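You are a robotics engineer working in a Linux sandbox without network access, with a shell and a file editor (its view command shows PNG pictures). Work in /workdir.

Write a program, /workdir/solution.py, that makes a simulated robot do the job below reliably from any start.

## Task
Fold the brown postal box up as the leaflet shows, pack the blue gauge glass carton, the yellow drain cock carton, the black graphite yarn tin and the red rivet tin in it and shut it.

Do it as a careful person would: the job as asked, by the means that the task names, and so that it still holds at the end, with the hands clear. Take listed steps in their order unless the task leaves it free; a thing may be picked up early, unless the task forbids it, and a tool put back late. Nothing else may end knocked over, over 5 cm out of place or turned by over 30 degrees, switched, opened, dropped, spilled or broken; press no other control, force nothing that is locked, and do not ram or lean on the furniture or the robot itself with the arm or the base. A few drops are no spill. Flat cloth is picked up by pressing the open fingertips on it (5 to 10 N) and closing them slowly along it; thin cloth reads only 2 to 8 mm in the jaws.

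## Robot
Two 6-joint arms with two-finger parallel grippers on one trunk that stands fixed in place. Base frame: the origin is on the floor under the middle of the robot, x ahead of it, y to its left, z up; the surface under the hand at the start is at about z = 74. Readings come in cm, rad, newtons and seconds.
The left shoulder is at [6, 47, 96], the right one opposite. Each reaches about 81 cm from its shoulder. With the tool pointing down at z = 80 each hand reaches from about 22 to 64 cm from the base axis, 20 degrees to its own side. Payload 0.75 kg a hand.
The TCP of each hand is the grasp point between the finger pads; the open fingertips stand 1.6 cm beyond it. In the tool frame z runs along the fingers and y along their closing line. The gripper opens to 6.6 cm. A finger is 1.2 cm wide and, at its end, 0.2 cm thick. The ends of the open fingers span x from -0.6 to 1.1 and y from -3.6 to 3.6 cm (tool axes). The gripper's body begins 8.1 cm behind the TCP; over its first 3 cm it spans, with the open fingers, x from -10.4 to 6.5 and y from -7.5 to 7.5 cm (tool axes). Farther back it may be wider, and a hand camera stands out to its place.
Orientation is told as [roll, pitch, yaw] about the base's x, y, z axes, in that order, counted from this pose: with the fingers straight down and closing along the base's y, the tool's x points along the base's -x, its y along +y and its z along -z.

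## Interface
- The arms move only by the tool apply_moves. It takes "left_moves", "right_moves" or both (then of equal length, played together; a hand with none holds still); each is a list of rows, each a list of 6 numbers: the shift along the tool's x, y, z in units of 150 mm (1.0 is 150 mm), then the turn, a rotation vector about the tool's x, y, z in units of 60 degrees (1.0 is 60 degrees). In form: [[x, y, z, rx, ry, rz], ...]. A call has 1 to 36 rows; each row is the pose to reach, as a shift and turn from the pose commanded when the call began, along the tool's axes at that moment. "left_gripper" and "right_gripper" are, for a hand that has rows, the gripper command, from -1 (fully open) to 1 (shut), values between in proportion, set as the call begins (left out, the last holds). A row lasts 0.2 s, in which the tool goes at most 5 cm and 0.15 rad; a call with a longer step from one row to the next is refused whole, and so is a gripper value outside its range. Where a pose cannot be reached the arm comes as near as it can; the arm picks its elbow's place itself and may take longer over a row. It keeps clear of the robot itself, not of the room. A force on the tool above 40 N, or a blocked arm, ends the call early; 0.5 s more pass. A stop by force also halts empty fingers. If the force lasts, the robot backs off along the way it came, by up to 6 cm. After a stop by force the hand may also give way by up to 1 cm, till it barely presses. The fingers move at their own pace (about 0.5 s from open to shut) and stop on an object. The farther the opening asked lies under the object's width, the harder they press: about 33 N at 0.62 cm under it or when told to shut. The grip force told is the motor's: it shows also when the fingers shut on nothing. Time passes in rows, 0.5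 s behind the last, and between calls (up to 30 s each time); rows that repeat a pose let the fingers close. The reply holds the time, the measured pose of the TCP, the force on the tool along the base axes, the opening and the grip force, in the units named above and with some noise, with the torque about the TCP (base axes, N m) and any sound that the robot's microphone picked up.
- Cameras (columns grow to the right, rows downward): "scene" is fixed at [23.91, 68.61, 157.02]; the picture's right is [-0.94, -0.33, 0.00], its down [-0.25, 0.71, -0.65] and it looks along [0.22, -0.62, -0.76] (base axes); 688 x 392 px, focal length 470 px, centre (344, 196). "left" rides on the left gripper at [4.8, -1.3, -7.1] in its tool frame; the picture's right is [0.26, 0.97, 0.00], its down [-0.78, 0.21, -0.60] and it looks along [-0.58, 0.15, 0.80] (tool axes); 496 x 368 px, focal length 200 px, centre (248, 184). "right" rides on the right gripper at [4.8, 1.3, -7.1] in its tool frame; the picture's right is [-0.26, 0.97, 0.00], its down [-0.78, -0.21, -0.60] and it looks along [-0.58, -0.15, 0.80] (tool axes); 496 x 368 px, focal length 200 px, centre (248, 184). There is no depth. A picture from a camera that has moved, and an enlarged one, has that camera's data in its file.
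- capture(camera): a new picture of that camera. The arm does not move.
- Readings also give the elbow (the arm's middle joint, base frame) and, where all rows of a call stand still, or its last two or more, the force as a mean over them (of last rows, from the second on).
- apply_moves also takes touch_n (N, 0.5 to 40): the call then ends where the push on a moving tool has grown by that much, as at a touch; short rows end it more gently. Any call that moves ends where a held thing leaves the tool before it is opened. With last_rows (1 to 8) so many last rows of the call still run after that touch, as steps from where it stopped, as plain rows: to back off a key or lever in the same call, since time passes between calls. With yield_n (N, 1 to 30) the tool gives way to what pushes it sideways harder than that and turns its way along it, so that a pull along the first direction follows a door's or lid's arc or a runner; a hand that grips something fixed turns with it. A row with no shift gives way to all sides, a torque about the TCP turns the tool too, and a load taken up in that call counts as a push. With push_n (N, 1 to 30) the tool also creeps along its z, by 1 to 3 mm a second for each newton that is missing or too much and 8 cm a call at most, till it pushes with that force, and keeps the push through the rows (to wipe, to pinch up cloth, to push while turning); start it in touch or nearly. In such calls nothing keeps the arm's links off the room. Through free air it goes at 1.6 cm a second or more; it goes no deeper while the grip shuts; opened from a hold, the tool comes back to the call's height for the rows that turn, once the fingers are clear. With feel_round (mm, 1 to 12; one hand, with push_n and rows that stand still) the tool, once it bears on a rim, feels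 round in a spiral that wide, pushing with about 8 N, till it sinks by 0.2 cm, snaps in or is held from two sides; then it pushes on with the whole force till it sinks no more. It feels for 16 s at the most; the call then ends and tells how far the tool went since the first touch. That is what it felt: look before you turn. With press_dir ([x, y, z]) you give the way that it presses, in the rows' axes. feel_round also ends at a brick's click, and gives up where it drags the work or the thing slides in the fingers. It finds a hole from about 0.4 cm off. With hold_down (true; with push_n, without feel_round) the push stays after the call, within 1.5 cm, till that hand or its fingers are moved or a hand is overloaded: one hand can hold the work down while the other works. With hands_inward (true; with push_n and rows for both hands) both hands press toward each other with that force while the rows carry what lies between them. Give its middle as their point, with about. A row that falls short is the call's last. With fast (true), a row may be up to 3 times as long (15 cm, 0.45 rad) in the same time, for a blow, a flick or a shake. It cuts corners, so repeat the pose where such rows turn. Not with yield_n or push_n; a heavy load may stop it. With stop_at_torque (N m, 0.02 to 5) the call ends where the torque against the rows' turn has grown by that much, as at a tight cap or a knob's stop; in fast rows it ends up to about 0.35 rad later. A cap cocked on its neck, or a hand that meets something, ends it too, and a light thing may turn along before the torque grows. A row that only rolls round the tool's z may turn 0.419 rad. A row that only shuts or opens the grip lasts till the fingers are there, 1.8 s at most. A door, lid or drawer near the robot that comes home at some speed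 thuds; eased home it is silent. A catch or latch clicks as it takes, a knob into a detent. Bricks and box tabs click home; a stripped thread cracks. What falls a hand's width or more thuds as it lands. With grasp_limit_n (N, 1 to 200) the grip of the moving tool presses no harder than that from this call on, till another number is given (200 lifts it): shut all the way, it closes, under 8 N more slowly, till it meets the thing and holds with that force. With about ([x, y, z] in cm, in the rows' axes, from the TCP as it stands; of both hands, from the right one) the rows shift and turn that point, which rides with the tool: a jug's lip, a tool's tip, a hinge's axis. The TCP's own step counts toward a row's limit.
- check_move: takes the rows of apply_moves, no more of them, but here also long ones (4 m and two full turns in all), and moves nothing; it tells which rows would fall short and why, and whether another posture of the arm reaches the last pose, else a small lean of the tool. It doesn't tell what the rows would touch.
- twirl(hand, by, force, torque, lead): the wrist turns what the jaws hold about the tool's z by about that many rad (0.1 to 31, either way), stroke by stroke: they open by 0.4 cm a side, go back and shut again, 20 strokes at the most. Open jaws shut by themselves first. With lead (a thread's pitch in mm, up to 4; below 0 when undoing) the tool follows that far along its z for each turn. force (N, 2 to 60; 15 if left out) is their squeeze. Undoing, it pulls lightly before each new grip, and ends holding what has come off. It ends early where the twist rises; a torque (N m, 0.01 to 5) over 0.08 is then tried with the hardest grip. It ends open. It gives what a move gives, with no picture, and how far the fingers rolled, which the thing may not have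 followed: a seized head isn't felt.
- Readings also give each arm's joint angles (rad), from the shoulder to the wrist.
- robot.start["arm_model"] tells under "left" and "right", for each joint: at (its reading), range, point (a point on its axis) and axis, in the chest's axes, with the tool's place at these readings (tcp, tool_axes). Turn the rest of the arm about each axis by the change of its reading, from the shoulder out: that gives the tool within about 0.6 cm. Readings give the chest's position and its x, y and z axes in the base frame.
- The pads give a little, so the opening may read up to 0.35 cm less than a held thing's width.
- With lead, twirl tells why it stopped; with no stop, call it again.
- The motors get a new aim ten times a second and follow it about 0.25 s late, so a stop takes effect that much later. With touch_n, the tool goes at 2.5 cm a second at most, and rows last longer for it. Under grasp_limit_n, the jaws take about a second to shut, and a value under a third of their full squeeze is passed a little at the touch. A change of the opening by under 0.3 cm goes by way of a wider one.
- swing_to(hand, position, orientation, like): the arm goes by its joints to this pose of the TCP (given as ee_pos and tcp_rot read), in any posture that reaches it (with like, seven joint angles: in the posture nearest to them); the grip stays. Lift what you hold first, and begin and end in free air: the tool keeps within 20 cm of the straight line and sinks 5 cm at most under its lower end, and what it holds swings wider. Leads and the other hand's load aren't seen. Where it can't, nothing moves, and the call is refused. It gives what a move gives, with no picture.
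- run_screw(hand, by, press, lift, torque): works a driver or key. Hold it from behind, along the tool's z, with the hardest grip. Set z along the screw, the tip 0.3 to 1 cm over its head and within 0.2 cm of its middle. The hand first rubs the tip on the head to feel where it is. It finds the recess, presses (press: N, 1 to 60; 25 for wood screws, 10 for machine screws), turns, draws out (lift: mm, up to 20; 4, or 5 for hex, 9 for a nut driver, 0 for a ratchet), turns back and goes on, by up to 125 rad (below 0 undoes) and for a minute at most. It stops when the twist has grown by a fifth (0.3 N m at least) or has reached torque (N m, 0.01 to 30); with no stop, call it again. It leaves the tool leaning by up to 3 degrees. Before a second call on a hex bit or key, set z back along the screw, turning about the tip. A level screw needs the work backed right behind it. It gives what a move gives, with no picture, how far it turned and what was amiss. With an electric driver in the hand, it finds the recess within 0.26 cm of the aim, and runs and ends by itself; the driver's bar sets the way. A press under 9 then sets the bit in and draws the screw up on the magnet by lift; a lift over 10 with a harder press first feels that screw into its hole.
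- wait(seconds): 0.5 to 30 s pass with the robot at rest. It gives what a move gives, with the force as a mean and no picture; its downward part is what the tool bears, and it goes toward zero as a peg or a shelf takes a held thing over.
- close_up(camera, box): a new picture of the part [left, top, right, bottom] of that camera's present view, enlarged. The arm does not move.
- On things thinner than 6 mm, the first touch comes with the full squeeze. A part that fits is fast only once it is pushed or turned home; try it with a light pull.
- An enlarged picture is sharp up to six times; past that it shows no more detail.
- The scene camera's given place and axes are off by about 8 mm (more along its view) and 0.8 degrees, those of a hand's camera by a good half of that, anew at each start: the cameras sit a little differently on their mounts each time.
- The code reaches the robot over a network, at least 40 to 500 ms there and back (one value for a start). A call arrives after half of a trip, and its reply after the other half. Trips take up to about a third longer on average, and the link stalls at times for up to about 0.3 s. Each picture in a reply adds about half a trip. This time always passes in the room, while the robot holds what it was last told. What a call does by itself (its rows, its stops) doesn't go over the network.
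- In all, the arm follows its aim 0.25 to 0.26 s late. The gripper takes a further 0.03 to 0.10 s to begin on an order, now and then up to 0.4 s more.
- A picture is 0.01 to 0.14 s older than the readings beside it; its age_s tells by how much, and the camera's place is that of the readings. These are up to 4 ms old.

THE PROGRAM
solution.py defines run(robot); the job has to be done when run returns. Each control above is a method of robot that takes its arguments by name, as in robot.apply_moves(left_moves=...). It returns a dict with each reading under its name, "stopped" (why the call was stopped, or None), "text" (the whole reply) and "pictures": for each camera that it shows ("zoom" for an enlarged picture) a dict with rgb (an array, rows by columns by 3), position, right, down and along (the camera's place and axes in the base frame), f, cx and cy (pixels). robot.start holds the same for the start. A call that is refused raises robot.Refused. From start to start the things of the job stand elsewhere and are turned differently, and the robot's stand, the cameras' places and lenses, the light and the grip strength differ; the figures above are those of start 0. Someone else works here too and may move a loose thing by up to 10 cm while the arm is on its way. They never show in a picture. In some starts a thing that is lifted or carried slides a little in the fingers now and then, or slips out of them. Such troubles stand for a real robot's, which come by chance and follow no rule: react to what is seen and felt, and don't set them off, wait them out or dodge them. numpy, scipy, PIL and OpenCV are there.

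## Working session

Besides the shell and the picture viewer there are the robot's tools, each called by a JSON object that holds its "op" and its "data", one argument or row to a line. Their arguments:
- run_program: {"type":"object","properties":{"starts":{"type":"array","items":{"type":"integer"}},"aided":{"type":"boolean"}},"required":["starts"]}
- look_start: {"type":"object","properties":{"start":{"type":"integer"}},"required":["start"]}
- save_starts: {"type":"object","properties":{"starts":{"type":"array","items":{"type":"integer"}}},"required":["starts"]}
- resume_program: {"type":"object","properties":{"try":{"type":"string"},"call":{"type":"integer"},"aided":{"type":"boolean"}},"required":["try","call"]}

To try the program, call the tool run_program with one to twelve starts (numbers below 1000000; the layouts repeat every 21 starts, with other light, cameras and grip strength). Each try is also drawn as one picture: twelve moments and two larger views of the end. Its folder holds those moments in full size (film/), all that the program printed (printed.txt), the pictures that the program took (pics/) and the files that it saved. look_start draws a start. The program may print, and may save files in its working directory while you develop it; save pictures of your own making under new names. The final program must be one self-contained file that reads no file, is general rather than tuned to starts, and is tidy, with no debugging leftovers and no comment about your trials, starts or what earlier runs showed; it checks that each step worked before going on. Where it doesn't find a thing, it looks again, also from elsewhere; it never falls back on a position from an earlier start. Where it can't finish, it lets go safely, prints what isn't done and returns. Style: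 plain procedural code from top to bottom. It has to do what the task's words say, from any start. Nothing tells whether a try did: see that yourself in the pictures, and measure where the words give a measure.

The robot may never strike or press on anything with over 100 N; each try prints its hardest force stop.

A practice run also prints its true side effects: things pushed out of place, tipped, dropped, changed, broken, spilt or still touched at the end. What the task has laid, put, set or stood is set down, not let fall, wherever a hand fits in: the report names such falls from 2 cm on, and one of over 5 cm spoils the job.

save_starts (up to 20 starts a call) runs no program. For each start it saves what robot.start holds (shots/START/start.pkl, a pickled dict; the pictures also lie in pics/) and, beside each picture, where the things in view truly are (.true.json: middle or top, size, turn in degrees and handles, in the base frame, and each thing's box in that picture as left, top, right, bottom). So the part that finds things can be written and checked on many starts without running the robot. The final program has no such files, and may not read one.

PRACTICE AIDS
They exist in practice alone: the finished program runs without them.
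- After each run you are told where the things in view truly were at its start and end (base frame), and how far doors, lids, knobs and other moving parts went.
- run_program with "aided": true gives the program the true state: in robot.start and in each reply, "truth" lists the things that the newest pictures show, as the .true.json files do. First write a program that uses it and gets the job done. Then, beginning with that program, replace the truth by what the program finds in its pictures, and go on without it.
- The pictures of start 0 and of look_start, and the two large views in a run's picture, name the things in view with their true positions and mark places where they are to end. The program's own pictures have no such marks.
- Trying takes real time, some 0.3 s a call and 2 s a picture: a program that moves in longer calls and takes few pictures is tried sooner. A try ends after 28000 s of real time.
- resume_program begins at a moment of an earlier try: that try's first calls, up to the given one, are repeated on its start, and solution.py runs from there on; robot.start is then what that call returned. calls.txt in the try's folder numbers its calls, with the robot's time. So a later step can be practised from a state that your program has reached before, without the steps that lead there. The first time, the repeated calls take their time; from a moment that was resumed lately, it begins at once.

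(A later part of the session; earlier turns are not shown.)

{"op": "run_program", "data": {
  "starts": [71,72,73,74,75,76,77,78,79,80]
}}

```text
start 71: the program ran to its end; ended at 1014 s after 494 calls; force stops 0; side effects: none; picture: runs/140_start71/film.png
truly, at the start (base frame, cm): brown postal box middle [39.8, 18.2, 74.1], turned -81.0 degrees; blue gauge glass carton middle [41.1, -5.8, 76.0], turned -74.0 degrees; brown postal box inside top [39.9, 18.2, 74.3], turned -81.0 degrees; yellow drain cock carton middle [29.8, -8.7, 76.0], turned -74.0 degrees; black graphite yarn tin middle [43.7, -14.6, 75.9], turned -74.0 degrees; red rivet tin middle [32.3, -17.5, 75.9], turned -74.0 degrees; brown postal box front wall middle [29.8, 16.6, 74.1], turned to -0.0 degrees (shut 90.0, open 0.0); brown postal box wall top middle [27.1, 16.2, 74.1], turned to -0.0 degrees (shut 90.0, open 0.0); brown postal box inner wall middle [24.4, 15.8, 74.1], turned to -0.0 degrees (shut 90.0, open 0.0); brown postal box right front ear middle [31.6, 4.2, 74.1], turned to -0.0 degrees (shut 90.0, open 0.0); order board middle [36.2, -11.2, 74.5], turned -74.0 degrees; brown postal box right side middle [41.7, 5.8, 74.1], turned to 0.0 degrees (shut 90.0, open 0.0); brown postal box left front ear middle [27.7, 29.0, 74.1], turned to -0.0 degrees (shut 90.0, open 0.0); brown postal box left side middle [37.8, 30.6, 74.1], turned to 0.0 degrees (shut 90.0, open 0.0); brown postal box back wall middle [49.7, 19.8, 74.1], turned to -0.0 degrees (shut 90.0, open 0.0); brown postal box right back ear middle [51.6, 7.4, 74.1], turned to 0.0 degrees (shut 90.0, open 0.0)
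truly, at the end (base frame, cm): brown postal box middle [37.7, 16.1, 74.1], turned -3.0 degrees; brown postal box inside top [37.7, 16.2, 74.3], turned -3.0 degrees; order board middle [36.2, -11.2, 74.5], turned -74.0 degrees; brown postal box left back ear middle [30.6, 23.7, 76.6], turned to 89.4 degrees (shut 90.0, open 0.0); brown postal box left lid wing middle [28.0, 17.0, 76.9], turned to 87.8 degrees (shut 90.0, open 0.0); brown postal box left side middle [27.6, 16.5, 76.6], turned to 89.8 degrees (shut 90.0, open 0.0); brown postal box lid middle [37.8, 16.8, 78.8], turned to 94.0 degrees (shut 90.0, open 0.0); brown postal box back wall middle [38.1, 23.8, 76.6], turned to 87.4 degrees (shut 90.0, open 0.0); brown postal box left front ear middle [30.2, 9.1, 76.6], turned to 89.6 degrees (shut 90.0, open 0.0); brown postal box wall top middle [37.4, 8.7, 78.9], turned to 93.7 degrees (shut 90.0, open 0.0); brown postal box lid flap middle [37.4, 9.5, 76.6], turned to 85.6 degrees (shut 90.0, open 0.0); brown postal box inner wall middle [37.4, 9.1, 76.5], turned to 85.4 degrees (shut 90.0, open 0.0); brown postal box front wall middle [37.4, 8.4, 76.6], turned to 89.4 degrees (shut 90.0, open 0.0); red club t-shirt middle [49.9, -58.9, 74.2], its own corners (two of the hem, then the upper outer ends) [[26.3, -80.2, 74.2], [21.9, -44.0, 74.3], [59.2, -30.1, 74.3], [65.8, -84.6, 74.3]], the middle of its top edge [72.1, -56.2, 74.2], 100% lying open; brown postal box right lid wing middle [47.5, 16.1, 76.9], turned to 87.8 degrees (shut 90.0, open 0.0); brown postal box right side middle [47.9, 15.6, 76.6], turned to 89.6 degrees (shut 90.0, open 0.0)
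truly, parts that move: brown postal box front wall turns from 90 (shut) to 0 (open) degrees: -0 at the start, -0 to 91.3 on the way, 89.4 at the end; brown postal box wall top turns from 90 (shut) to 0 (open) degrees: -0 at the start, -0 to 98 on the way, 93.7 at the end; brown postal box inner wall turns from 90 (shut) to 0 (open) degrees: -0 at the start, -0 to 109.1 on the way, 85.4 at the end; brown postal box right front ear turns from 90 (shut) to 0 (open) degrees: -0 at the start, -6.5 to 156.3 on the way, 89.6 at the end; brown postal box right side turns from 90 (shut) to 0 (open) degrees: 0 at the start, -0.1 to 139.8 on the way, 89.6 at the end; brown postal box left front ear turns from 90 (shut) to 0 (open) degrees: -0 at the start, -6.8 to 157.4 on the way, 89.6 at the end; brown postal box left side turns from 90 (shut) to 0 (open) degrees: 0 at the start, 0 to 140 on the way, 89.8 at the end; brown postal box back wall turns from 90 (shut) to 0 (open) degrees: -0 at the start, -1.8 to 90.7 on the way, 87.4 at the end
The box is folded, packed and shut.

start 72: the program ran to its end; ended at 851 s after 481 calls; force stops 0; side effects: none; picture: runs/140_start72/film.png
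truly, at the start (base frame, cm): brown postal box middle [38.3, 23.7, 74.1], turned -73.0 degrees; blue gauge glass carton middle [43.7, -5.0, 76.0], turned -100.0 degrees; brown postal box inside top [38.5, 23.7, 74.3], turned -73.0 degrees; yellow drain cock carton middle [32.3, -2.7, 76.0], turned -100.0 degrees; black graphite yarn tin middle [42.2, -14.1, 75.9], turned -100.0 degrees; red rivet tin middle [30.7, -11.7, 75.9], turned -100.0 degrees; order board middle [37.0, -7.7, 74.5], turned -100.0 degrees; brown postal box back wall middle [48.0, 26.7, 74.1], turned to -0.0 degrees (shut 90.0, open 0.0); brown postal box left side middle [34.6, 35.7, 74.1], turned to 0.0 degrees (shut 90.0, open 0.0); brown postal box front wall middle [28.7, 20.7, 74.1], turned to -0.0 degrees (shut 90.0, open 0.0); brown postal box wall top middle [26.1, 19.8, 74.1], turned to -0.0 degrees (shut 90.0, open 0.0); brown postal box left back ear middle [44.2, 38.6, 74.1], turned to 0.0 degrees (shut 90.0, open 0.0); brown postal box left front ear middle [24.8, 32.6, 74.1], turned to -0.0 degrees (shut 90.0, open 0.0); brown postal box right side middle [42.1, 11.7, 74.1], turned to 0.0 degrees (shut 90.0, open 0.0); brown postal box right front ear middle [32.3, 8.6, 74.1], turned to -0.0 degrees (shut 90.0, open 0.0); brown postal box inner wall middle [23.5, 19.0, 74.1], turned to -0.0 degrees (shut 90.0, open 0.0)
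truly, at the end (base frame, cm): order board middle [37.0, -7.7, 74.5], turned -100.0 degrees; brown postal box left back ear middle [32.3, 23.2, 76.6], turned to 89.4 degrees (shut 90.0, open 0.0); brown postal box left lid wing middle [29.6, 16.4, 77.3], turned to 87.7 degrees (shut 90.0, open 0.0); brown postal box left side middle [29.2, 16.0, 76.6], turned to 89.6 degrees (shut 90.0, open 0.0); brown postal box lid middle [39.4, 16.1, 79.1], turned to 91.7 degrees (shut 90.0, open 0.0); brown postal box back wall middle [39.8, 23.2, 76.6], turned to 87.3 degrees (shut 90.0, open 0.0); brown postal box left front ear middle [31.7, 8.5, 76.6], turned to 89.6 degrees (shut 90.0, open 0.0); brown postal box wall top middle [38.9, 8.1, 78.9], turned to 92.2 degrees (shut 90.0, open 0.0); brown postal box lid flap middle [39.0, 8.9, 77.2], turned to 87.7 degrees (shut 90.0, open 0.0); red club t-shirt middle [49.9, -58.9, 74.2], its own corners (two of the hem, then the upper outer ends) [[26.3, -80.2, 74.2], [21.9, -44.0, 74.3], [59.2, -30.1, 74.3], [65.8, -84.6, 74.3]], the middle of its top edge [72.1, -56.2, 74.2], 100% lying open; brown postal box inner wall middle [38.9, 8.4, 76.6], turned to 87.0 degrees (shut 90.0, open 0.0); brown postal box front wall middle [38.9, 7.7, 76.6], turned to 89.4 degrees (shut 90.0, open 0.0); brown postal box right lid wing middle [49.1, 15.2, 77.3], turned to 87.7 degrees (shut 90.0, open 0.0); brown postal box right side middle [49.5, 14.8, 76.6], turned to 89.4 degrees (shut 90.0, open 0.0)
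truly, parts that move: brown postal box back wall turns from 90 (shut) to 0 (open) degrees: -0 at the start, -1.9 to 90.6 on the way, 87.3 at the end; brown postal box left side turns from 90 (shut) to 0 (open) degrees: 0 at the start, 0 to 140.9 on the way, 89.6 at the end; brown postal box front wall turns from 90 (shut) to 0 (open) degrees: -0 at the start, -0 to 91.3 on the way, 89.4 at the end; brown postal box wall top turns from 90 (shut) to 0 (open) degrees: -0 at the start, -0 to 97.4 on the way, 92.2 at the end; brown postal box left back ear turns from 90 (shut) to 0 (open) degrees: 0 at the start, -8.3 to 156.9 on the way, 89.4 at the end; brown postal box left front ear turns from 90 (shut) to 0 (open) degrees: -0 at the start, -8.2 to 158.4 on the way, 89.6 at the end; brown postal box right side turns from 90 (shut) to 0 (open) degrees: 0 at the start, -0.1 to 140.6 on the way, 89.4 at the end; brown postal box right front ear turns from 90 (shut) to 0 (open) degrees: -0 at the start, -7.9 to 159.4 on the way, 89.6 at the end
The box is folded, packed and shut.

start 73: the program ran to its end; ended at 890 s after 476 calls; force stops 0; side effects: none; picture: runs/140_start73/film.png
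truly, at the start (base frame, cm): brown postal box middle [42.6, 28.1, 74.1], turned -63.0 degrees; blue gauge glass carton middle [43.2, -1.3, 76.0], turned -82.0 degrees; brown postal box inside top [42.8, 28.2, 74.3], turned -63.0 degrees; yellow drain cock carton middle [31.6, -2.5, 76.0], turned -82.0 degrees; black graphite yarn tin middle [44.5, -10.4, 75.9], turned -82.0 degrees; red rivet tin middle [32.8, -11.6, 75.9], turned -82.0 degrees; order board middle [37.6, -5.9, 74.5], turned -82.0 degrees; brown postal box back wall middle [51.6, 32.7, 74.1], turned to -0.0 degrees (shut 90.0, open 0.0); brown postal box left back ear middle [45.9, 43.9, 74.1], turned to 0.0 degrees (shut 90.0, open 0.0); brown postal box left side middle [36.9, 39.3, 74.1], turned to 0.0 degrees (shut 90.0, open 0.0); brown postal box right front ear middle [39.2, 12.3, 74.1], turned to -0.0 degrees (shut 90.0, open 0.0); brown postal box lid middle [60.1, 37.0, 74.1], turned to 0.0 degrees (shut 90.0, open 0.0); brown postal box front wall middle [33.7, 23.6, 74.1], turned to -0.0 degrees (shut 90.0, open 0.0); brown postal box right back ear middle [57.3, 21.5, 74.1], turned to 0.0 degrees (shut 90.0, open 0.0); brown postal box right side middle [48.3, 16.9, 74.1], turned to 0.0 degrees (shut 90.0, open 0.0); brown postal box left lid wing middle [55.2, 47.5, 74.1], turned to 0.0 degrees (shut 90.0, open 0.0)
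truly, at the end (base frame, cm): brown postal box middle [37.7, 15.3, 74.1], turned -5.0 degrees; brown postal box inside top [37.7, 15.5, 74.3], turned -5.0 degrees; brown postal box left back ear middle [30.9, 23.3, 76.6], turned to 89.4 degrees (shut 90.0, open 0.0); brown postal box left lid wing middle [28.0, 16.6, 76.8], turned to 87.8 degrees (shut 90.0, open 0.0); order board middle [37.7, -6.0, 74.5], turned -82.0 degrees; brown postal box left side middle [27.6, 16.2, 76.6], turned to 89.6 degrees (shut 90.0, open 0.0); brown postal box lid middle [37.8, 16.0, 78.7], turned to 94.8 degrees (shut 90.0, open 0.0); brown postal box back wall middle [38.4, 23.1, 76.6], turned to 87.5 degrees (shut 90.0, open 0.0); brown postal box wall top middle [37.1, 8.0, 78.9], turned to 92.9 degrees (shut 90.0, open 0.0); red club t-shirt middle [54.9, -53.9, 74.2], its own corners (two of the hem, then the upper outer ends) [[31.3, -75.2, 74.2], [26.9, -39.0, 74.3], [64.2, -25.1, 74.3], [70.8, -79.6, 74.3]], the middle of its top edge [77.1, -51.2, 74.2], 100% lying open; brown postal box lid flap middle [37.2, 8.8, 76.4], turned to 84.9 degrees (shut 90.0, open 0.0); brown postal box inner wall middle [37.1, 8.4, 76.6], turned to 86.3 degrees (shut 90.0, open 0.0); brown postal box front wall middle [37.1, 7.7, 76.6], turned to 89.4 degrees (shut 90.0, open 0.0); brown postal box right lid wing middle [47.5, 15.0, 76.8], turned to 87.8 degrees (shut 90.0, open 0.0); brown postal box right side middle [47.9, 14.5, 76.6], turned to 89.6 degrees (shut 90.0, open 0.0)
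truly, parts that move: brown postal box back wall turns from 90 (shut) to 0 (open) degrees: -0 at the start, -2 to 90.6 on the way, 87.5 at the end; brown postal box left back ear turns from 90 (shut) to 0 (open) degrees: 0 at the start, -9.8 to 156.2 on the way, 89.4 at the end; brown postal box left side turns from 90 (shut) to 0 (open) degrees: 0 at the start, 0 to 141.8 on the way, 89.6 at the end; brown postal box right front ear turns from 90 (shut) to 0 (open) degrees: -0 at the start, -10.2 to 154.6 on the way, 89.6 at the end; brown postal box lid turns from 90 (shut) to 0 (open) degrees: 0 at the start, -7.5 to 94.8 on the way, 94.8 at the end; brown postal box front wall turns from 90 (shut) to 0 (open) degrees: -0 at the start, -0 to 91.4 on the way, 89.4 at the end; brown postal box right back ear turns from 90 (shut) to 0 (open) degrees: 0 at the start, -10.4 to 154 on the way, 89.4 at the end; brown postal box right side turns from 90 (shut) to 0 (open) degrees: 0 at the start, -0.1 to 142.2 on the way, 89.6 at the end
The box is folded, packed and shut.

start 74: the program ran to its end; ended at 940 s after 498 calls; force stops 0; side effects: none; picture: runs/140_start74/film.png
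truly, at the start (base frame, cm): brown postal box middle [34.5, 17.5, 74.1], turned -56.0 degrees; blue gauge glass carton middle [42.0, -7.9, 76.0], turned -88.0 degrees; brown postal box inside top [34.7, 17.5, 74.3], turned -56.0 degrees; yellow drain cock carton middle [30.3, -8.0, 76.0], turned -88.0 degrees; black graphite yarn tin middle [42.4, -17.1, 75.9], turned -88.0 degrees; red rivet tin middle [30.7, -17.2, 75.9], turned -88.0 degrees; order board middle [36.0, -11.9, 74.5], turned -88.0 degrees; brown postal box front wall middle [26.2, 11.8, 74.1], turned to -0.0 degrees (shut 90.0, open 0.0); brown postal box wall top middle [23.9, 10.3, 74.1], turned to -0.0 degrees (shut 90.0, open 0.0); brown postal box right side middle [41.5, 7.0, 74.1], turned to 0.0 degrees (shut 90.0, open 0.0); brown postal box right front ear middle [33.1, 1.3, 74.1], turned to -0.0 degrees (shut 90.0, open 0.0); brown postal box inner wall middle [21.7, 8.8, 74.1], turned to -0.0 degrees (shut 90.0, open 0.0); brown postal box back wall middle [42.9, 23.1, 74.1], turned to -0.0 degrees (shut 90.0, open 0.0); brown postal box left side middle [27.5, 27.9, 74.1], turned to 0.0 degrees (shut 90.0, open 0.0); brown postal box right back ear middle [49.8, 12.7, 74.1], turned to 0.0 degrees (shut 90.0, open 0.0); brown postal box left front ear middle [19.0, 22.1, 74.1], turned to -0.0 degrees (shut 90.0, open 0.0)
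truly, at the end (base frame, cm): brown postal box middle [38.5, 15.3, 74.1], turned -3.0 degrees; brown postal box inside top [38.5, 15.5, 74.3], turned -3.0 degrees; order board middle [36.0, -11.9, 74.5], turned -88.0 degrees; brown postal box left back ear middle [31.4, 23.0, 76.6], turned to 89.4 degrees (shut 90.0, open 0.0); brown postal box left lid wing middle [28.7, 16.2, 77.0], turned to 87.8 degrees (shut 90.0, open 0.0); brown postal box left side middle [28.3, 15.8, 76.6], turned to 89.6 degrees (shut 90.0, open 0.0); brown postal box lid middle [38.5, 16.0, 78.8], turned to 93.6 degrees (shut 90.0, open 0.0); brown postal box back wall middle [38.9, 23.1, 76.6], turned to 87.4 degrees (shut 90.0, open 0.0); brown postal box wall top middle [38.1, 8.0, 78.9], turned to 93.9 degrees (shut 90.0, open 0.0); brown postal box lid flap middle [38.1, 8.8, 76.7], turned to 86.0 degrees (shut 90.0, open 0.0); brown postal box inner wall middle [38.1, 8.3, 76.5], turned to 85.3 degrees (shut 90.0, open 0.0); brown postal box front wall middle [38.1, 7.6, 76.6], turned to 89.4 degrees (shut 90.0, open 0.0); brown postal box right lid wing middle [48.3, 15.3, 77.0], turned to 87.8 degrees (shut 90.0, open 0.0); brown postal box right side middle [48.6, 14.8, 76.6], turned to 89.6 degrees (shut 90.0, open 0.0); red club t-shirt middle [49.9, -63.9, 74.2], its own corners (two of the hem, then the upper outer ends) [[26.3, -85.2, 74.2], [21.9, -49.0, 74.3], [59.2, -35.1, 74.3], [65.8, -89.6, 74.3]], the middle of its top edge [72.1, -61.2, 74.2], 100% lying open
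truly, parts that move: brown postal box front wall turns from 90 (shut) to 0 (open) degrees: -0 at the start, -4.4 to 91.4 on the way, 89.4 at the end; brown postal box wall top turns from 90 (shut) to 0 (open) degrees: -0 at the start, -0.4 to 98.2 on the way, 93.9 at the end; brown postal box right side turns from 90 (shut) to 0 (open) degrees: 0 at the start, -1.2 to 141.2 on the way, 89.6 at the end; brown postal box right front ear turns from 90 (shut) to 0 (open) degrees: -0 at the start, -8.7 to 158.2 on the way, 89.6 at the end; brown postal box inner wall turns from 90 (shut) to 0 (open) degrees: -0 at the start, -0.2 to 109.3 on the way, 85.3 at the end; brown postal box back wall turns from 90 (shut) to 0 (open) degrees: -0 at the start, -2 to 90.6 on the way, 87.4 at the end; brown postal box left side turns from 90 (shut) to 0 (open) degrees: 0 at the start, -0.1 to 141.6 on the way, 89.6 at the end; brown postal box right back ear turns from 90 (shut) to 0 (open) degrees: 0 at the start, -8.6 to 155.5 on the way, 89.4 at the end
The box is folded, packed and shut.

start 75: the program ran to its end; ended at 868 s after 497 calls; force stops 0; side effects: none; picture: runs/140_start75/film.png
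truly, at the start (base frame, cm): brown postal box middle [40.5, 23.8, 74.1], turned -66.0 degrees; blue gauge glass carton middle [45.4, -2.4, 76.0], turned -86.0 degrees; brown postal box inside top [40.7, 23.8, 74.3], turned -66.0 degrees; yellow drain cock carton middle [33.7, -2.8, 76.0], turned -86.0 degrees; black graphite yarn tin middle [46.1, -11.6, 75.9], turned -86.0 degrees; red rivet tin middle [34.4, -12.0, 75.9], turned -86.0 degrees; order board middle [39.5, -6.7, 74.5], turned -86.0 degrees; brown postal box front wall middle [31.3, 19.7, 74.1], turned to -0.0 degrees (shut 90.0, open 0.0); brown postal box right front ear middle [36.2, 8.1, 74.1], turned to -0.0 degrees (shut 90.0, open 0.0); brown postal box wall top middle [28.8, 18.6, 74.1], turned to -0.0 degrees (shut 90.0, open 0.0); brown postal box inner wall middle [26.3, 17.5, 74.1], turned to -0.0 degrees (shut 90.0, open 0.0); brown postal box right side middle [45.6, 12.3, 74.1], turned to 0.0 degrees (shut 90.0, open 0.0); brown postal box back wall middle [49.7, 27.8, 74.1], turned to -0.0 degrees (shut 90.0, open 0.0); brown postal box left front ear middle [26.1, 31.1, 74.1], turned to -0.0 degrees (shut 90.0, open 0.0); brown postal box left side middle [35.4, 35.3, 74.1], turned to 0.0 degrees (shut 90.0, open 0.0); brown postal box right back ear middle [54.7, 16.3, 74.1], turned to 0.0 degrees (shut 90.0, open 0.0)
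truly, at the end (base frame, cm): brown postal box middle [37.4, 15.9, 74.1], turned -3.0 degrees; order board middle [39.5, -6.7, 74.5], turned -86.0 degrees; brown postal box left lid wing middle [27.6, 16.8, 77.1], turned to 87.8 degrees (shut 90.0, open 0.0); brown postal box left side middle [27.2, 16.4, 76.6], turned to 89.5 degrees (shut 90.0, open 0.0); brown postal box lid middle [37.4, 16.7, 78.9], turned to 93.1 degrees (shut 90.0, open 0.0); brown postal box back wall middle [37.8, 23.7, 76.6], turned to 87.4 degrees (shut 90.0, open 0.0); brown postal box wall top middle [37.0, 8.6, 78.9], turned to 93.2 degrees (shut 90.0, open 0.0); red club t-shirt middle [54.9, -53.9, 74.2], its own corners (two of the hem, then the upper outer ends) [[31.4, -75.1, 74.2], [26.9, -38.9, 74.3], [64.2, -25.1, 74.3], [70.8, -79.6, 74.3]], the middle of its top edge [77.1, -51.1, 74.2], 100% lying open; brown postal box lid flap middle [37.1, 9.4, 76.9], turned to 86.5 degrees (shut 90.0, open 0.0); brown postal box inner wall middle [37.1, 9.0, 76.6], turned to 86.0 degrees (shut 90.0, open 0.0); brown postal box front wall middle [37.0, 8.3, 76.6], turned to 89.4 degrees (shut 90.0, open 0.0); brown postal box right lid wing middle [47.2, 15.9, 77.1], turned to 87.8 degrees (shut 90.0, open 0.0); brown postal box right side middle [47.5, 15.5, 76.6], turned to 89.5 degrees (shut 90.0, open 0.0)
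truly, parts that move: brown postal box front wall turns from 90 (shut) to 0 (open) degrees: -0 at the start, -0 to 91.3 on the way, 89.4 at the end; brown postal box right front ear turns from 90 (shut) to 0 (open) degrees: -0 at the start, -8.7 to 157.6 on the way, 89.6 at the end; brown postal box wall top turns from 90 (shut) to 0 (open) degrees: -0 at the start, -0 to 97.5 on the way, 93.2 at the end; brown postal box inner wall turns from 90 (shut) to 0 (open) degrees: -0 at the start, -0 to 110.3 on the way, 86 at the end; brown postal box right side turns from 90 (shut) to 0 (open) degrees: 0 at the start, -0.1 to 141.2 on the way, 89.5 at the end; brown postal box back wall turns from 90 (shut) to 0 (open) degrees: -0 at the start, -2 to 90.6 on the way, 87.4 at the end; brown postal box left front ear turns from 90 (shut) to 0 (open) degrees: -0 at the start, -9.4 to 157.2 on the way, 89.6 at the end; brown postal box left side turns from 90 (shut) to 0 (open) degrees: 0 at the start, 0 to 141.6 on the way, 89.5 at the end
The box is folded, packed and shut.

start 76: the program ran to its end; ended at 833 s after 506 calls; force stops 0; side effects: none; picture: runs/140_start76/film.png
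truly, at the start (base frame, cm): brown postal box middle [38.2, 21.7, 74.1], turned -82.0 degrees; blue gauge glass carton middle [41.7, -7.6, 76.0], turned -91.0 degrees; brown postal box inside top [38.4, 21.7, 74.3], turned -82.0 degrees; yellow drain cock carton middle [30.0, -6.9, 76.0], turned -91.0 degrees; black graphite yarn tin middle [41.5, -16.8, 75.9], turned -91.0 degrees; red rivet tin middle [29.8, -16.1, 75.9], turned -91.0 degrees; order board middle [35.4, -11.2, 74.5], turned -91.0 degrees; brown postal box right front ear middle [29.9, 7.8, 74.1], turned to -0.0 degrees (shut 90.0, open 0.0); brown postal box front wall middle [28.2, 20.3, 74.1], turned to -0.0 degrees (shut 90.0, open 0.0); brown postal box right side middle [40.0, 9.3, 74.1], turned to 0.0 degrees (shut 90.0, open 0.0); brown postal box wall top middle [25.5, 19.9, 74.1], turned to -0.0 degrees (shut 90.0, open 0.0); brown postal box inner wall middle [22.9, 19.5, 74.1], turned to -0.0 degrees (shut 90.0, open 0.0); brown postal box right back ear middle [49.9, 10.7, 74.1], turned to 0.0 degrees (shut 90.0, open 0.0); brown postal box back wall middle [48.2, 23.2, 74.1], turned to -0.0 degrees (shut 90.0, open 0.0); brown postal box left front ear middle [26.3, 32.7, 74.1], turned to -0.0 degrees (shut 90.0, open 0.0); brown postal box left side middle [36.4, 34.2, 74.1], turned to 0.0 degrees (shut 90.0, open 0.0)
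truly, at the end (base frame, cm): brown postal box middle [38.3, 15.9, 74.1], turned -1.0 degrees; brown postal box inside top [38.3, 16.1, 74.3], turned -1.0 degrees; order board middle [35.4, -11.2, 74.5], turned -91.0 degrees; brown postal box left back ear middle [30.9, 23.3, 76.6], turned to 89.4 degrees (shut 90.0, open 0.0); brown postal box left lid wing middle [28.5, 16.4, 77.1], turned to 87.7 degrees (shut 90.0, open 0.0); brown postal box left side middle [28.1, 16.0, 76.6], turned to 89.5 degrees (shut 90.0, open 0.0); brown postal box lid middle [38.3, 16.6, 78.9], turned to 93.0 degrees (shut 90.0, open 0.0); brown postal box back wall middle [38.4, 23.7, 76.6], turned to 87.4 degrees (shut 90.0, open 0.0); brown postal box wall top middle [38.2, 8.5, 78.9], turned to 93.0 degrees (shut 90.0, open 0.0); brown postal box lid flap middle [38.2, 9.4, 76.9], turned to 86.6 degrees (shut 90.0, open 0.0); red club t-shirt middle [49.9, -58.9, 74.2], its own corners (two of the hem, then the upper outer ends) [[26.3, -80.2, 74.2], [21.9, -44.0, 74.3], [59.2, -30.1, 74.3], [65.8, -84.6, 74.3]], the middle of its top edge [72.1, -56.2, 74.2], 100% lying open; brown postal box inner wall middle [38.2, 8.9, 76.6], turned to 86.2 degrees (shut 90.0, open 0.0); brown postal box front wall middle [38.2, 8.2, 76.6], turned to 89.4 degrees (shut 90.0, open 0.0); brown postal box right lid wing middle [48.0, 16.2, 77.1], turned to 87.7 degrees (shut 90.0, open 0.0); brown postal box right side middle [48.4, 15.7, 76.6], turned to 89.5 degrees (shut 90.0, open 0.0)
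truly, parts that move: brown postal box right front ear turns from 90 (shut) to 0 (open) degrees: -0 at the start, -7.9 to 158.1 on the way, 89.6 at the end; brown postal box front wall turns from 90 (shut) to 0 (open) degrees: -0 at the start, -0 to 91.3 on the way, 89.4 at the end; brown postal box right side turns from 90 (shut) to 0 (open) degrees: 0 at the start, -0.1 to 140.8 on the way, 89.5 at the end; brown postal box wall top turns from 90 (shut) to 0 (open) degrees: -0 at the start, -0 to 97.5 on the way, 93 at the end; brown postal box inner wall turns from 90 (shut) to 0 (open) degrees: -0 at the start, -0 to 109.2 on the way, 86.2 at the end; brown postal box right back ear turns from 90 (shut) to 0 (open) degrees: 0 at the start, -8 to 155.1 on the way, 89.4 at the end; brown postal box back wall turns from 90 (shut) to 0 (open) degrees: -0 at the start, -1.8 to 90.6 on the way, 87.4 at the end; brown postal box left front ear turns from 90 (shut) to 0 (open) degrees: -0 at the start, -7.4 to 156.8 on the way, 89.6 at the end
The box is folded, packed and shut.

start 77: the program ran to its end; ended at 1050 s after 532 calls; force stops 0; side effects: none; picture: runs/140_start77/film.png
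truly, at the start (base frame, cm): brown postal box middle [35.3, 20.1, 74.1], turned -87.0 degrees; blue gauge glass carton middle [43.3, -5.8, 76.0], turned -86.0 degrees; brown postal box inside top [35.5, 20.1, 74.3], turned -87.0 degrees; yellow drain cock carton middle [31.6, -6.2, 76.0], turned -86.0 degrees; black graphite yarn tin middle [43.9, -15.0, 75.9], turned -86.0 degrees; red rivet tin middle [32.2, -15.3, 75.9], turned -86.0 degrees; brown postal box back wall middle [45.4, 20.6, 74.1], turned to -0.0 degrees (shut 90.0, open 0.0); brown postal box right side middle [36.0, 7.6, 74.1], turned to 0.0 degrees (shut 90.0, open 0.0); brown postal box right back ear middle [46.0, 8.1, 74.1], turned to 0.0 degrees (shut 90.0, open 0.0); order board middle [37.4, -10.0, 74.5], turned -86.0 degrees; brown postal box front wall middle [25.3, 19.6, 74.1], turned to -0.0 degrees (shut 90.0, open 0.0); brown postal box right front ear middle [25.7, 7.0, 74.1], turned to -0.0 degrees (shut 90.0, open 0.0); brown postal box wall top middle [22.5, 19.4, 74.1], turned to -0.0 degrees (shut 90.0, open 0.0); brown postal box lid middle [54.9, 21.1, 74.1], turned to -0.0 degrees (shut 90.0, open 0.0); brown postal box left side middle [34.7, 32.7, 74.1], turned to 0.0 degrees (shut 90.0, open 0.0); brown postal box right lid wing middle [55.8, 9.6, 74.1], turned to 0.0 degrees (shut 90.0, open 0.0)
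truly, at the end (base frame, cm): brown postal box middle [39.2, 16.1, 74.1], turned -3.0 degrees; order board middle [37.4, -10.0, 74.5], turned -86.0 degrees; brown postal box left back ear middle [32.2, 23.9, 76.6], turned to 89.4 degrees (shut 90.0, open 0.0); brown postal box left lid wing middle [29.5, 17.1, 77.1], turned to 87.7 degrees (shut 90.0, open 0.0); brown postal box left side middle [29.0, 16.7, 76.6], turned to 89.4 degrees (shut 90.0, open 0.0); brown postal box lid middle [39.2, 16.8, 78.9], turned to 92.8 degrees (shut 90.0, open 0.0); brown postal box back wall middle [39.6, 23.9, 76.6], turned to 87.3 degrees (shut 90.0, open 0.0); brown postal box left front ear middle [31.6, 9.2, 76.6], turned to 89.6 degrees (shut 90.0, open 0.0); brown postal box wall top middle [38.8, 8.8, 78.9], turned to 92.4 degrees (shut 90.0, open 0.0); brown postal box lid flap middle [38.8, 9.6, 76.9], turned to 86.8 degrees (shut 90.0, open 0.0); red club t-shirt middle [49.9, -58.9, 74.2], its own corners (two of the hem, then the upper outer ends) [[26.3, -80.2, 74.2], [21.9, -44.0, 74.3], [59.2, -30.1, 74.3], [65.8, -84.6, 74.3]], the middle of its top edge [72.1, -56.2, 74.2], 100% lying open; brown postal box inner wall middle [38.8, 9.2, 76.6], turned to 86.7 degrees (shut 90.0, open 0.0); brown postal box front wall middle [38.8, 8.5, 76.6], turned to 89.4 degrees (shut 90.0, open 0.0); brown postal box right lid wing middle [49.0, 16.0, 77.1], turned to 87.7 degrees (shut 90.0, open 0.0); brown postal box right side middle [49.4, 15.6, 76.6], turned to 89.4 degrees (shut 90.0, open 0.0)
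truly, parts that move: brown postal box back wall turns from 90 (shut) to 0 (open) degrees: -0 at the start, -1.9 to 90.6 on the way, 87.3 at the end; brown postal box right side turns from 90 (shut) to 0 (open) degrees: 0 at the start, -0.1 to 141.1 on the way, 89.4 at the end; brown postal box right back ear turns from 90 (shut) to 0 (open) degrees: 0 at the start, -8.5 to 158.1 on the way, 89.4 at the end; brown postal box front wall turns from 90 (shut) to 0 (open) degrees: -0 at the start, -0.1 to 91.3 on the way, 89.4 at the end; brown postal box right front ear turns from 90 (shut) to 0 (open) degrees: -0 at the start, -8.5 to 155.7 on the way, 89.6 at the end; brown postal box wall top turns from 90 (shut) to 0 (open) degrees: -0 at the start, -0.4 to 94.8 on the way, 92.4 at the end; brown postal box lid turns from 90 (shut) to 0 (open) degrees: -0 at the start, -10.4 to 92.8 on the way, 92.8 at the end; brown postal box left side turns from 90 (shut) to 0 (open) degrees: 0 at the start, 0 to 141.2 on the way, 89.4 at the end
Trying again to pack the red rivet tin: the red rivet tin is not in the jaws
The box is folded, packed and shut.

start 78: the program ran to its end; ended at 886 s after 538 calls; force stops 0; side effects: none; picture: runs/140_start78/film.png
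truly, at the start (base frame, cm): brown postal box middle [41.7, 19.9, 74.1], turned -64.0 degrees; blue gauge glass carton middle [44.0, -9.9, 76.0], turned -70.0 degrees; brown postal box inside top [41.8, 20.0, 74.3], turned -64.0 degrees; yellow drain cock carton middle [32.9, -13.5, 76.0], turned -70.0 degrees; black graphite yarn tin middle [47.2, -18.6, 75.9], turned -70.0 degrees; red rivet tin middle [36.0, -22.2, 75.9], turned -70.0 degrees; brown postal box wall top middle [30.1, 14.3, 74.1], turned to -0.0 degrees (shut 90.0, open 0.0); brown postal box front wall middle [32.6, 15.5, 74.1], turned to -0.0 degrees (shut 90.0, open 0.0); brown postal box inner wall middle [27.7, 13.1, 74.1], turned to -0.0 degrees (shut 90.0, open 0.0); brown postal box right front ear middle [37.9, 4.2, 74.1], turned to -0.0 degrees (shut 90.0, open 0.0); brown postal box right side middle [47.2, 8.6, 74.1], turned to 0.0 degrees (shut 90.0, open 0.0); order board middle [39.5, -15.6, 74.5], turned -70.0 degrees; brown postal box left front ear middle [27.0, 26.7, 74.1], turned to -0.0 degrees (shut 90.0, open 0.0); brown postal box left side middle [36.2, 31.2, 74.1], turned to 0.0 degrees (shut 90.0, open 0.0); brown postal box back wall middle [50.7, 24.3, 74.1], turned to -0.0 degrees (shut 90.0, open 0.0); brown postal box right back ear middle [56.2, 13.0, 74.1], turned to 0.0 degrees (shut 90.0, open 0.0)
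truly, at the end (base frame, cm): brown postal box middle [37.5, 16.2, 74.1], turned -2.0 degrees; order board middle [39.5, -15.6, 74.5], turned -70.0 degrees; brown postal box left back ear middle [30.3, 23.8, 76.6], turned to 89.4 degrees (shut 90.0, open 0.0); brown postal box left lid wing middle [27.8, 16.9, 77.2], turned to 87.7 degrees (shut 90.0, open 0.0); brown postal box left side middle [27.4, 16.5, 76.6], turned to 89.6 degrees (shut 90.0, open 0.0); brown postal box lid middle [37.6, 17.0, 79.0], turned to 92.2 degrees (shut 90.0, open 0.0); brown postal box back wall middle [37.8, 24.0, 76.6], turned to 87.3 degrees (shut 90.0, open 0.0); brown postal box left front ear middle [30.1, 9.1, 76.6], turned to 89.6 degrees (shut 90.0, open 0.0); brown postal box wall top middle [37.3, 8.9, 78.9], turned to 93.2 degrees (shut 90.0, open 0.0); brown postal box lid flap middle [37.3, 9.7, 77.1], turned to 87.3 degrees (shut 90.0, open 0.0); brown postal box inner wall middle [37.3, 9.3, 76.6], turned to 85.9 degrees (shut 90.0, open 0.0); brown postal box front wall middle [37.3, 8.6, 76.6], turned to 89.4 degrees (shut 90.0, open 0.0); brown postal box right lid wing middle [47.3, 16.4, 77.2], turned to 87.7 degrees (shut 90.0, open 0.0); brown postal box right side middle [47.7, 15.9, 76.6], turned to 89.5 degrees (shut 90.0, open 0.0)
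truly, parts that move: brown postal box wall top turns from 90 (shut) to 0 (open) degrees: -0 at the start, -0 to 96.4 on the way, 93.2 at the end; brown postal box front wall turns from 90 (shut) to 0 (open) degrees: -0 at the start, -0 to 91.3 on the way, 89.4 at the end; brown postal box inner wall turns from 90 (shut) to 0 (open) degrees: -0 at the start, -0 to 109.9 on the way, 85.9 at the end; brown postal box right front ear turns from 90 (shut) to 0 (open) degrees: -0 at the start, -8.1 to 158.7 on the way, 89.6 at the end; brown postal box right side turns from 90 (shut) to 0 (open) degrees: 0 at the start, -0.1 to 140.8 on the way, 89.5 at the end; brown postal box left front ear turns from 90 (shut) to 0 (open) degrees: -0 at the start, -8.5 to 157.8 on the way, 89.6 at the end; brown postal box left side turns from 90 (shut) to 0 (open) degrees: 0 at the start, 0 to 141.1 on the way, 89.6 at the end; brown postal box back wall turns from 90 (shut) to 0 (open) degrees: -0 at the start, -1.9 to 90.7 on the way, 87.3 at the end
Trying again to pack the black graphite yarn tin: the black graphite yarn tin is not in the jaws
The box is folded, packed and shut.

start 79: the program ran to its end; ended at 957 s after 501 calls; force stops 1, the hardest at 46 N; side effects: none; picture: runs/140_start79/film.png
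truly, at the start (base frame, cm): brown postal box middle [41.6, 20.6, 74.1], turned -72.0 degrees; blue gauge glass carton middle [46.0, -2.8, 76.0], turned -89.0 degrees; brown postal box inside top [41.7, 20.6, 74.3], turned -72.0 degrees; yellow drain cock carton middle [34.3, -2.5, 76.0], turned -89.0 degrees; black graphite yarn tin middle [46.1, -12.0, 75.9], turned -89.0 degrees; red rivet tin middle [34.3, -11.7, 75.9], turned -89.0 degrees; order board middle [39.8, -6.6, 74.5], turned -89.0 degrees; brown postal box front wall middle [32.0, 17.5, 74.1], turned to -0.0 degrees (shut 90.0, open 0.0); brown postal box wall top middle [29.4, 16.6, 74.1], turned to -0.0 degrees (shut 90.0, open 0.0); brown postal box inner wall middle [26.8, 15.8, 74.1], turned to -0.0 degrees (shut 90.0, open 0.0); brown postal box right side middle [45.4, 8.6, 74.1], turned to 0.0 degrees (shut 90.0, open 0.0); brown postal box right front ear middle [35.7, 5.5, 74.1], turned to -0.0 degrees (shut 90.0, open 0.0); brown postal box left side middle [37.7, 32.5, 74.1], turned to 0.0 degrees (shut 90.0, open 0.0); brown postal box left front ear middle [28.0, 29.4, 74.1], turned to -0.0 degrees (shut 90.0, open 0.0); brown postal box back wall middle [51.2, 23.7, 74.1], turned to -0.0 degrees (shut 90.0, open 0.0); brown postal box right back ear middle [55.0, 11.7, 74.1], turned to 0.0 degrees (shut 90.0, open 0.0)
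truly, at the end (base frame, cm): brown postal box middle [38.2, 15.9, 74.1], turned -3.0 degrees; brown postal box left back ear middle [31.1, 23.5, 76.6], turned to 89.4 degrees (shut 90.0, open 0.0); order board middle [39.8, -6.6, 74.5], turned -89.0 degrees; brown postal box left lid wing middle [28.4, 16.7, 77.2], turned to 87.8 degrees (shut 90.0, open 0.0); brown postal box left side middle [28.0, 16.3, 76.6], turned to 89.7 degrees (shut 90.0, open 0.0); brown postal box lid middle [38.2, 16.6, 79.0], turned to 91.9 degrees (shut 90.0, open 0.0); brown postal box back wall middle [38.5, 23.6, 76.6], turned to 87.3 degrees (shut 90.0, open 0.0); brown postal box left front ear middle [30.6, 8.8, 76.6], turned to 89.6 degrees (shut 90.0, open 0.0); brown postal box wall top middle [37.9, 8.5, 78.9], turned to 94.1 degrees (shut 90.0, open 0.0); red club t-shirt middle [54.9, -53.9, 74.2], its own corners (two of the hem, then the upper outer ends) [[31.3, -75.2, 74.2], [26.9, -39.0, 74.3], [64.2, -25.1, 74.3], [70.8, -79.6, 74.3]], the middle of its top edge [77.1, -51.2, 74.2], 100% lying open; brown postal box lid flap middle [37.9, 9.3, 77.2], turned to 87.5 degrees (shut 90.0, open 0.0); brown postal box inner wall middle [37.9, 8.9, 76.5], turned to 85.1 degrees (shut 90.0, open 0.0); brown postal box front wall middle [37.9, 8.2, 76.6], turned to 89.4 degrees (shut 90.0, open 0.0); brown postal box right lid wing middle [48.0, 15.8, 77.2], turned to 87.8 degrees (shut 90.0, open 0.0); brown postal box right side middle [48.3, 15.4, 76.6], turned to 89.7 degrees (shut 90.0, open 0.0)
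truly, parts that move: brown postal box front wall turns from 90 (shut) to 0 (open) degrees: -0 at the start, -0 to 91.3 on the way, 89.4 at the end; brown postal box wall top turns from 90 (shut) to 0 (open) degrees: -0 at the start, -0 to 97.6 on the way, 94.1 at the end; brown postal box inner wall turns from 90 (shut) to 0 (open) degrees: -0 at the start, -0 to 109.2 on the way, 85.1 at the end; brown postal box right side turns from 90 (shut) to 0 (open) degrees: 0 at the start, -0.1 to 140.7 on the way, 89.7 at the end; brown postal box right front ear turns from 90 (shut) to 0 (open) degrees: -0 at the start, -8.1 to 159.8 on the way, 89.6 at the end; brown postal box left side turns from 90 (shut) to 0 (open) degrees: 0 at the start, 0 to 140.9 on the way, 89.7 at the end; brown postal box left front ear turns from 90 (shut) to 0 (open) degrees: -0 at the start, -8.3 to 157.5 on the way, 89.6 at the end; brown postal box back wall turns from 90 (shut) to 0 (open) degrees: -0 at the start, -1.7 to 90.6 on the way, 87.3 at the end
The box is folded, packed and shut.

start 80: the program ran to its end; ended at 817 s after 494 calls; force stops 0; side effects: none; picture: runs/140_start80/film.png
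truly, at the start (base frame, cm): brown postal box middle [40.7, 22.4, 74.1], turned -80.0 degrees; blue gauge glass carton middle [41.1, -3.5, 76.0], turned -82.0 degrees; brown postal box inside top [40.9, 22.5, 74.3], turned -80.0 degrees; yellow drain cock carton middle [29.4, -4.8, 76.0], turned -82.0 degrees; black graphite yarn tin middle [42.4, -12.6, 75.9], turned -82.0 degrees; red rivet tin middle [30.8, -13.9, 75.9], turned -82.0 degrees; order board middle [35.5, -8.2, 74.5], turned -82.0 degrees; brown postal box front wall middle [30.8, 20.7, 74.1], turned to -0.0 degrees (shut 90.0, open 0.0); brown postal box wall top middle [28.1, 20.2, 74.1], turned to -0.0 degrees (shut 90.0, open 0.0); brown postal box inner wall middle [25.5, 19.7, 74.1], turned to -0.0 degrees (shut 90.0, open 0.0); brown postal box right front ear middle [32.8, 8.3, 74.1], turned to -0.0 degrees (shut 90.0, open 0.0); brown postal box right side middle [42.9, 10.1, 74.1], turned to 0.0 degrees (shut 90.0, open 0.0); brown postal box left front ear middle [28.5, 33.0, 74.1], turned to -0.0 degrees (shut 90.0, open 0.0); brown postal box left side middle [38.6, 34.8, 74.1], turned to 0.0 degrees (shut 90.0, open 0.0); brown postal box back wall middle [50.7, 24.2, 74.1], turned to -0.0 degrees (shut 90.0, open 0.0); brown postal box right back ear middle [52.8, 11.8, 74.1], turned to 0.0 degrees (shut 90.0, open 0.0)
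truly, at the end (base frame, cm): brown postal box middle [39.2, 15.1, 74.1], turned -3.0 degrees; brown postal box inside top [39.2, 15.3, 74.3], turned -3.0 degrees; order board middle [35.5, -8.2, 74.5], turned -82.0 degrees; brown postal box left lid wing middle [29.5, 16.0, 77.0], turned to 87.7 degrees (shut 90.0, open 0.0); brown postal box left side middle [29.1, 15.6, 76.6], turned to 89.3 degrees (shut 90.0, open 0.0); brown postal box back wall middle [39.6, 22.9, 76.6], turned to 87.4 degrees (shut 90.0, open 0.0); brown postal box lid middle [39.3, 15.8, 78.9], turned to 93.3 degrees (shut 90.0, open 0.0); brown postal box left front ear middle [31.6, 8.1, 76.6], turned to 89.6 degrees (shut 90.0, open 0.0); brown postal box wall top middle [38.9, 7.8, 78.9], turned to 90.7 degrees (shut 90.0, open 0.0); red club t-shirt middle [49.9, -58.9, 74.2], its own corners (two of the hem, then the upper outer ends) [[26.4, -80.1, 74.2], [21.9, -43.9, 74.3], [59.2, -30.1, 74.3], [65.8, -84.6, 74.3]], the middle of its top edge [72.1, -56.1, 74.2], 100% lying open; brown postal box lid flap middle [38.9, 8.6, 76.8], turned to 86.3 degrees (shut 90.0, open 0.0); brown postal box inner wall middle [38.9, 8.1, 76.6], turned to 88.5 degrees (shut 90.0, open 0.0); brown postal box front wall middle [38.9, 7.4, 76.6], turned to 89.4 degrees (shut 90.0, open 0.0); brown postal box right lid wing middle [49.0, 15.1, 77.0], turned to 87.7 degrees (shut 90.0, open 0.0); brown postal box right side middle [49.4, 14.6, 76.6], turned to 89.3 degrees (shut 90.0, open 0.0)
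truly, parts that move: brown postal box front wall turns from 90 (shut) to 0 (open) degrees: -0 at the start, -0 to 91.3 on the way, 89.4 at the end; brown postal box wall top turns from 90 (shut) to 0 (open) degrees: -0 at the start, -0 to 97.8 on the way, 90.7 at the end; brown postal box inner wall turns from 90 (shut) to 0 (open) degrees: -0 at the start, -0 to 110.1 on the way, 88.5 at the end; brown postal box right front ear turns from 90 (shut) to 0 (open) degrees: -0 at the start, -9 to 156.3 on the way, 89.6 at the end; brown postal box right side turns from 90 (shut) to 0 (open) degrees: 0 at the start, -0.1 to 141.4 on the way, 89.3 at the end; brown postal box left front ear turns from 90 (shut) to 0 (open) degrees: -0 at the start, -9.3 to 157.5 on the way, 89.6 at the end; brown postal box left side turns from 90 (shut) to 0 (open) degrees: 0 at the start, 0 to 141.5 on the way, 89.3 at the end; brown postal box back wall turns from 90 (shut) to 0 (open) degrees: -0 at the start, -1.9 to 90.6 on the way, 87.4 at the end
The box is folded, packed and shut.
```

```bash
cd /workdir; cmp solution.py dev/final_4.py && cmp solution.py runs/140_start80/solution.py && echo "same file"; grep -nE "open\(|pickle|truth|DEV|start [0-9]+|import " solution.py | head; python3 - <<'EOF'
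import cv2, numpy as np, glob
tiles=[]
for s in range(71,81):
    z=sorted(glob.glob(f'runs/140_start{s}/pics/*_zoom.png'),key=lambda p:int(p.split('/')[-1].split('_')[0]))
    pair=[cv2.resize(cv2.imread(p)[:, 94:594],(375,294),interpolation=cv2.INTER_AREA) for p in (z[-3],z[-1])]
    t=np.hstack(pair); cv2.putText(t,str(s),(5,24),0,0.8,(255,255,255),2); tiles.append(t)
cv2.imwrite('/tmp/m.png',np.vstack([np.hstack(tiles[i:i+2]) for i in range(0,10,2)]))
EOF
```

```text
same file
8:import cv2
9:import numpy as np
10:from scipy.spatial.transform import Rotation
```

View /tmp/m.png

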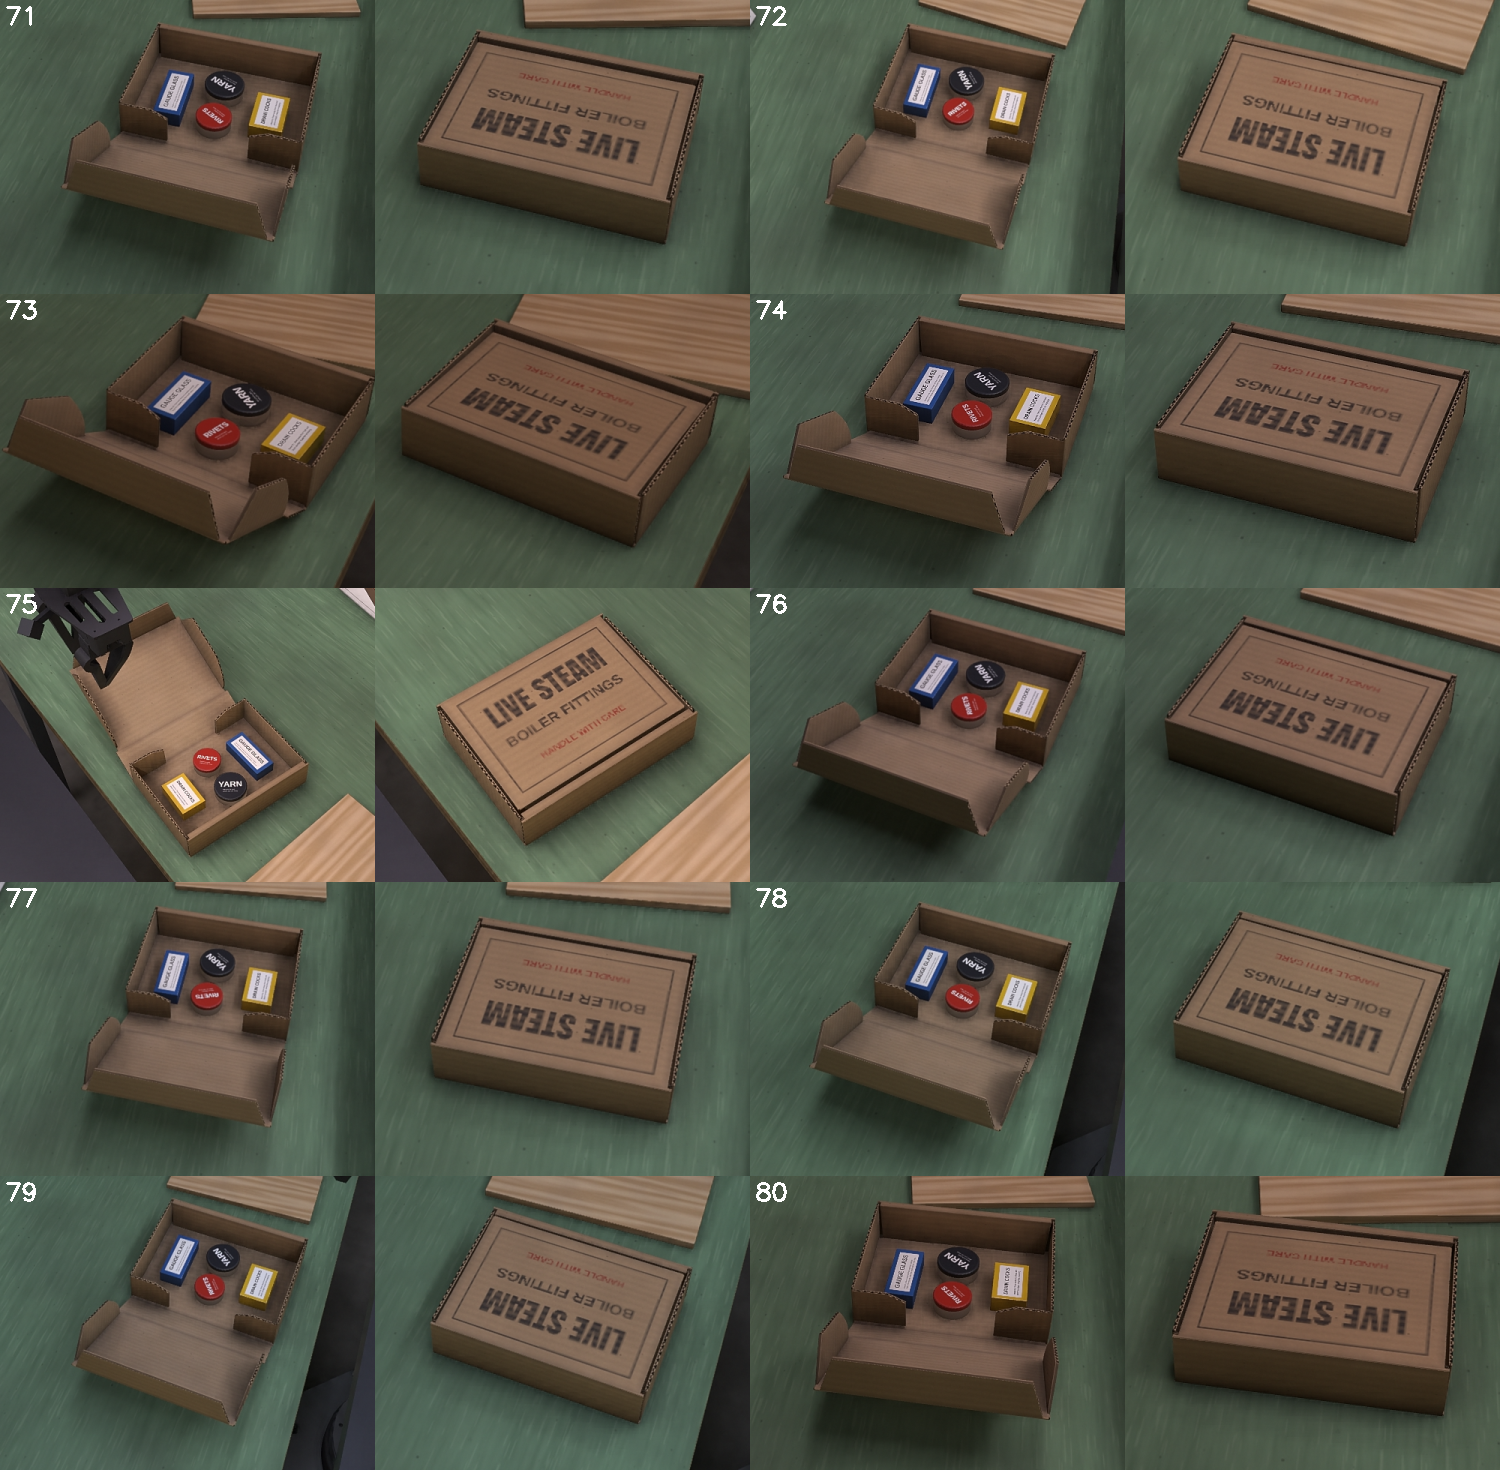

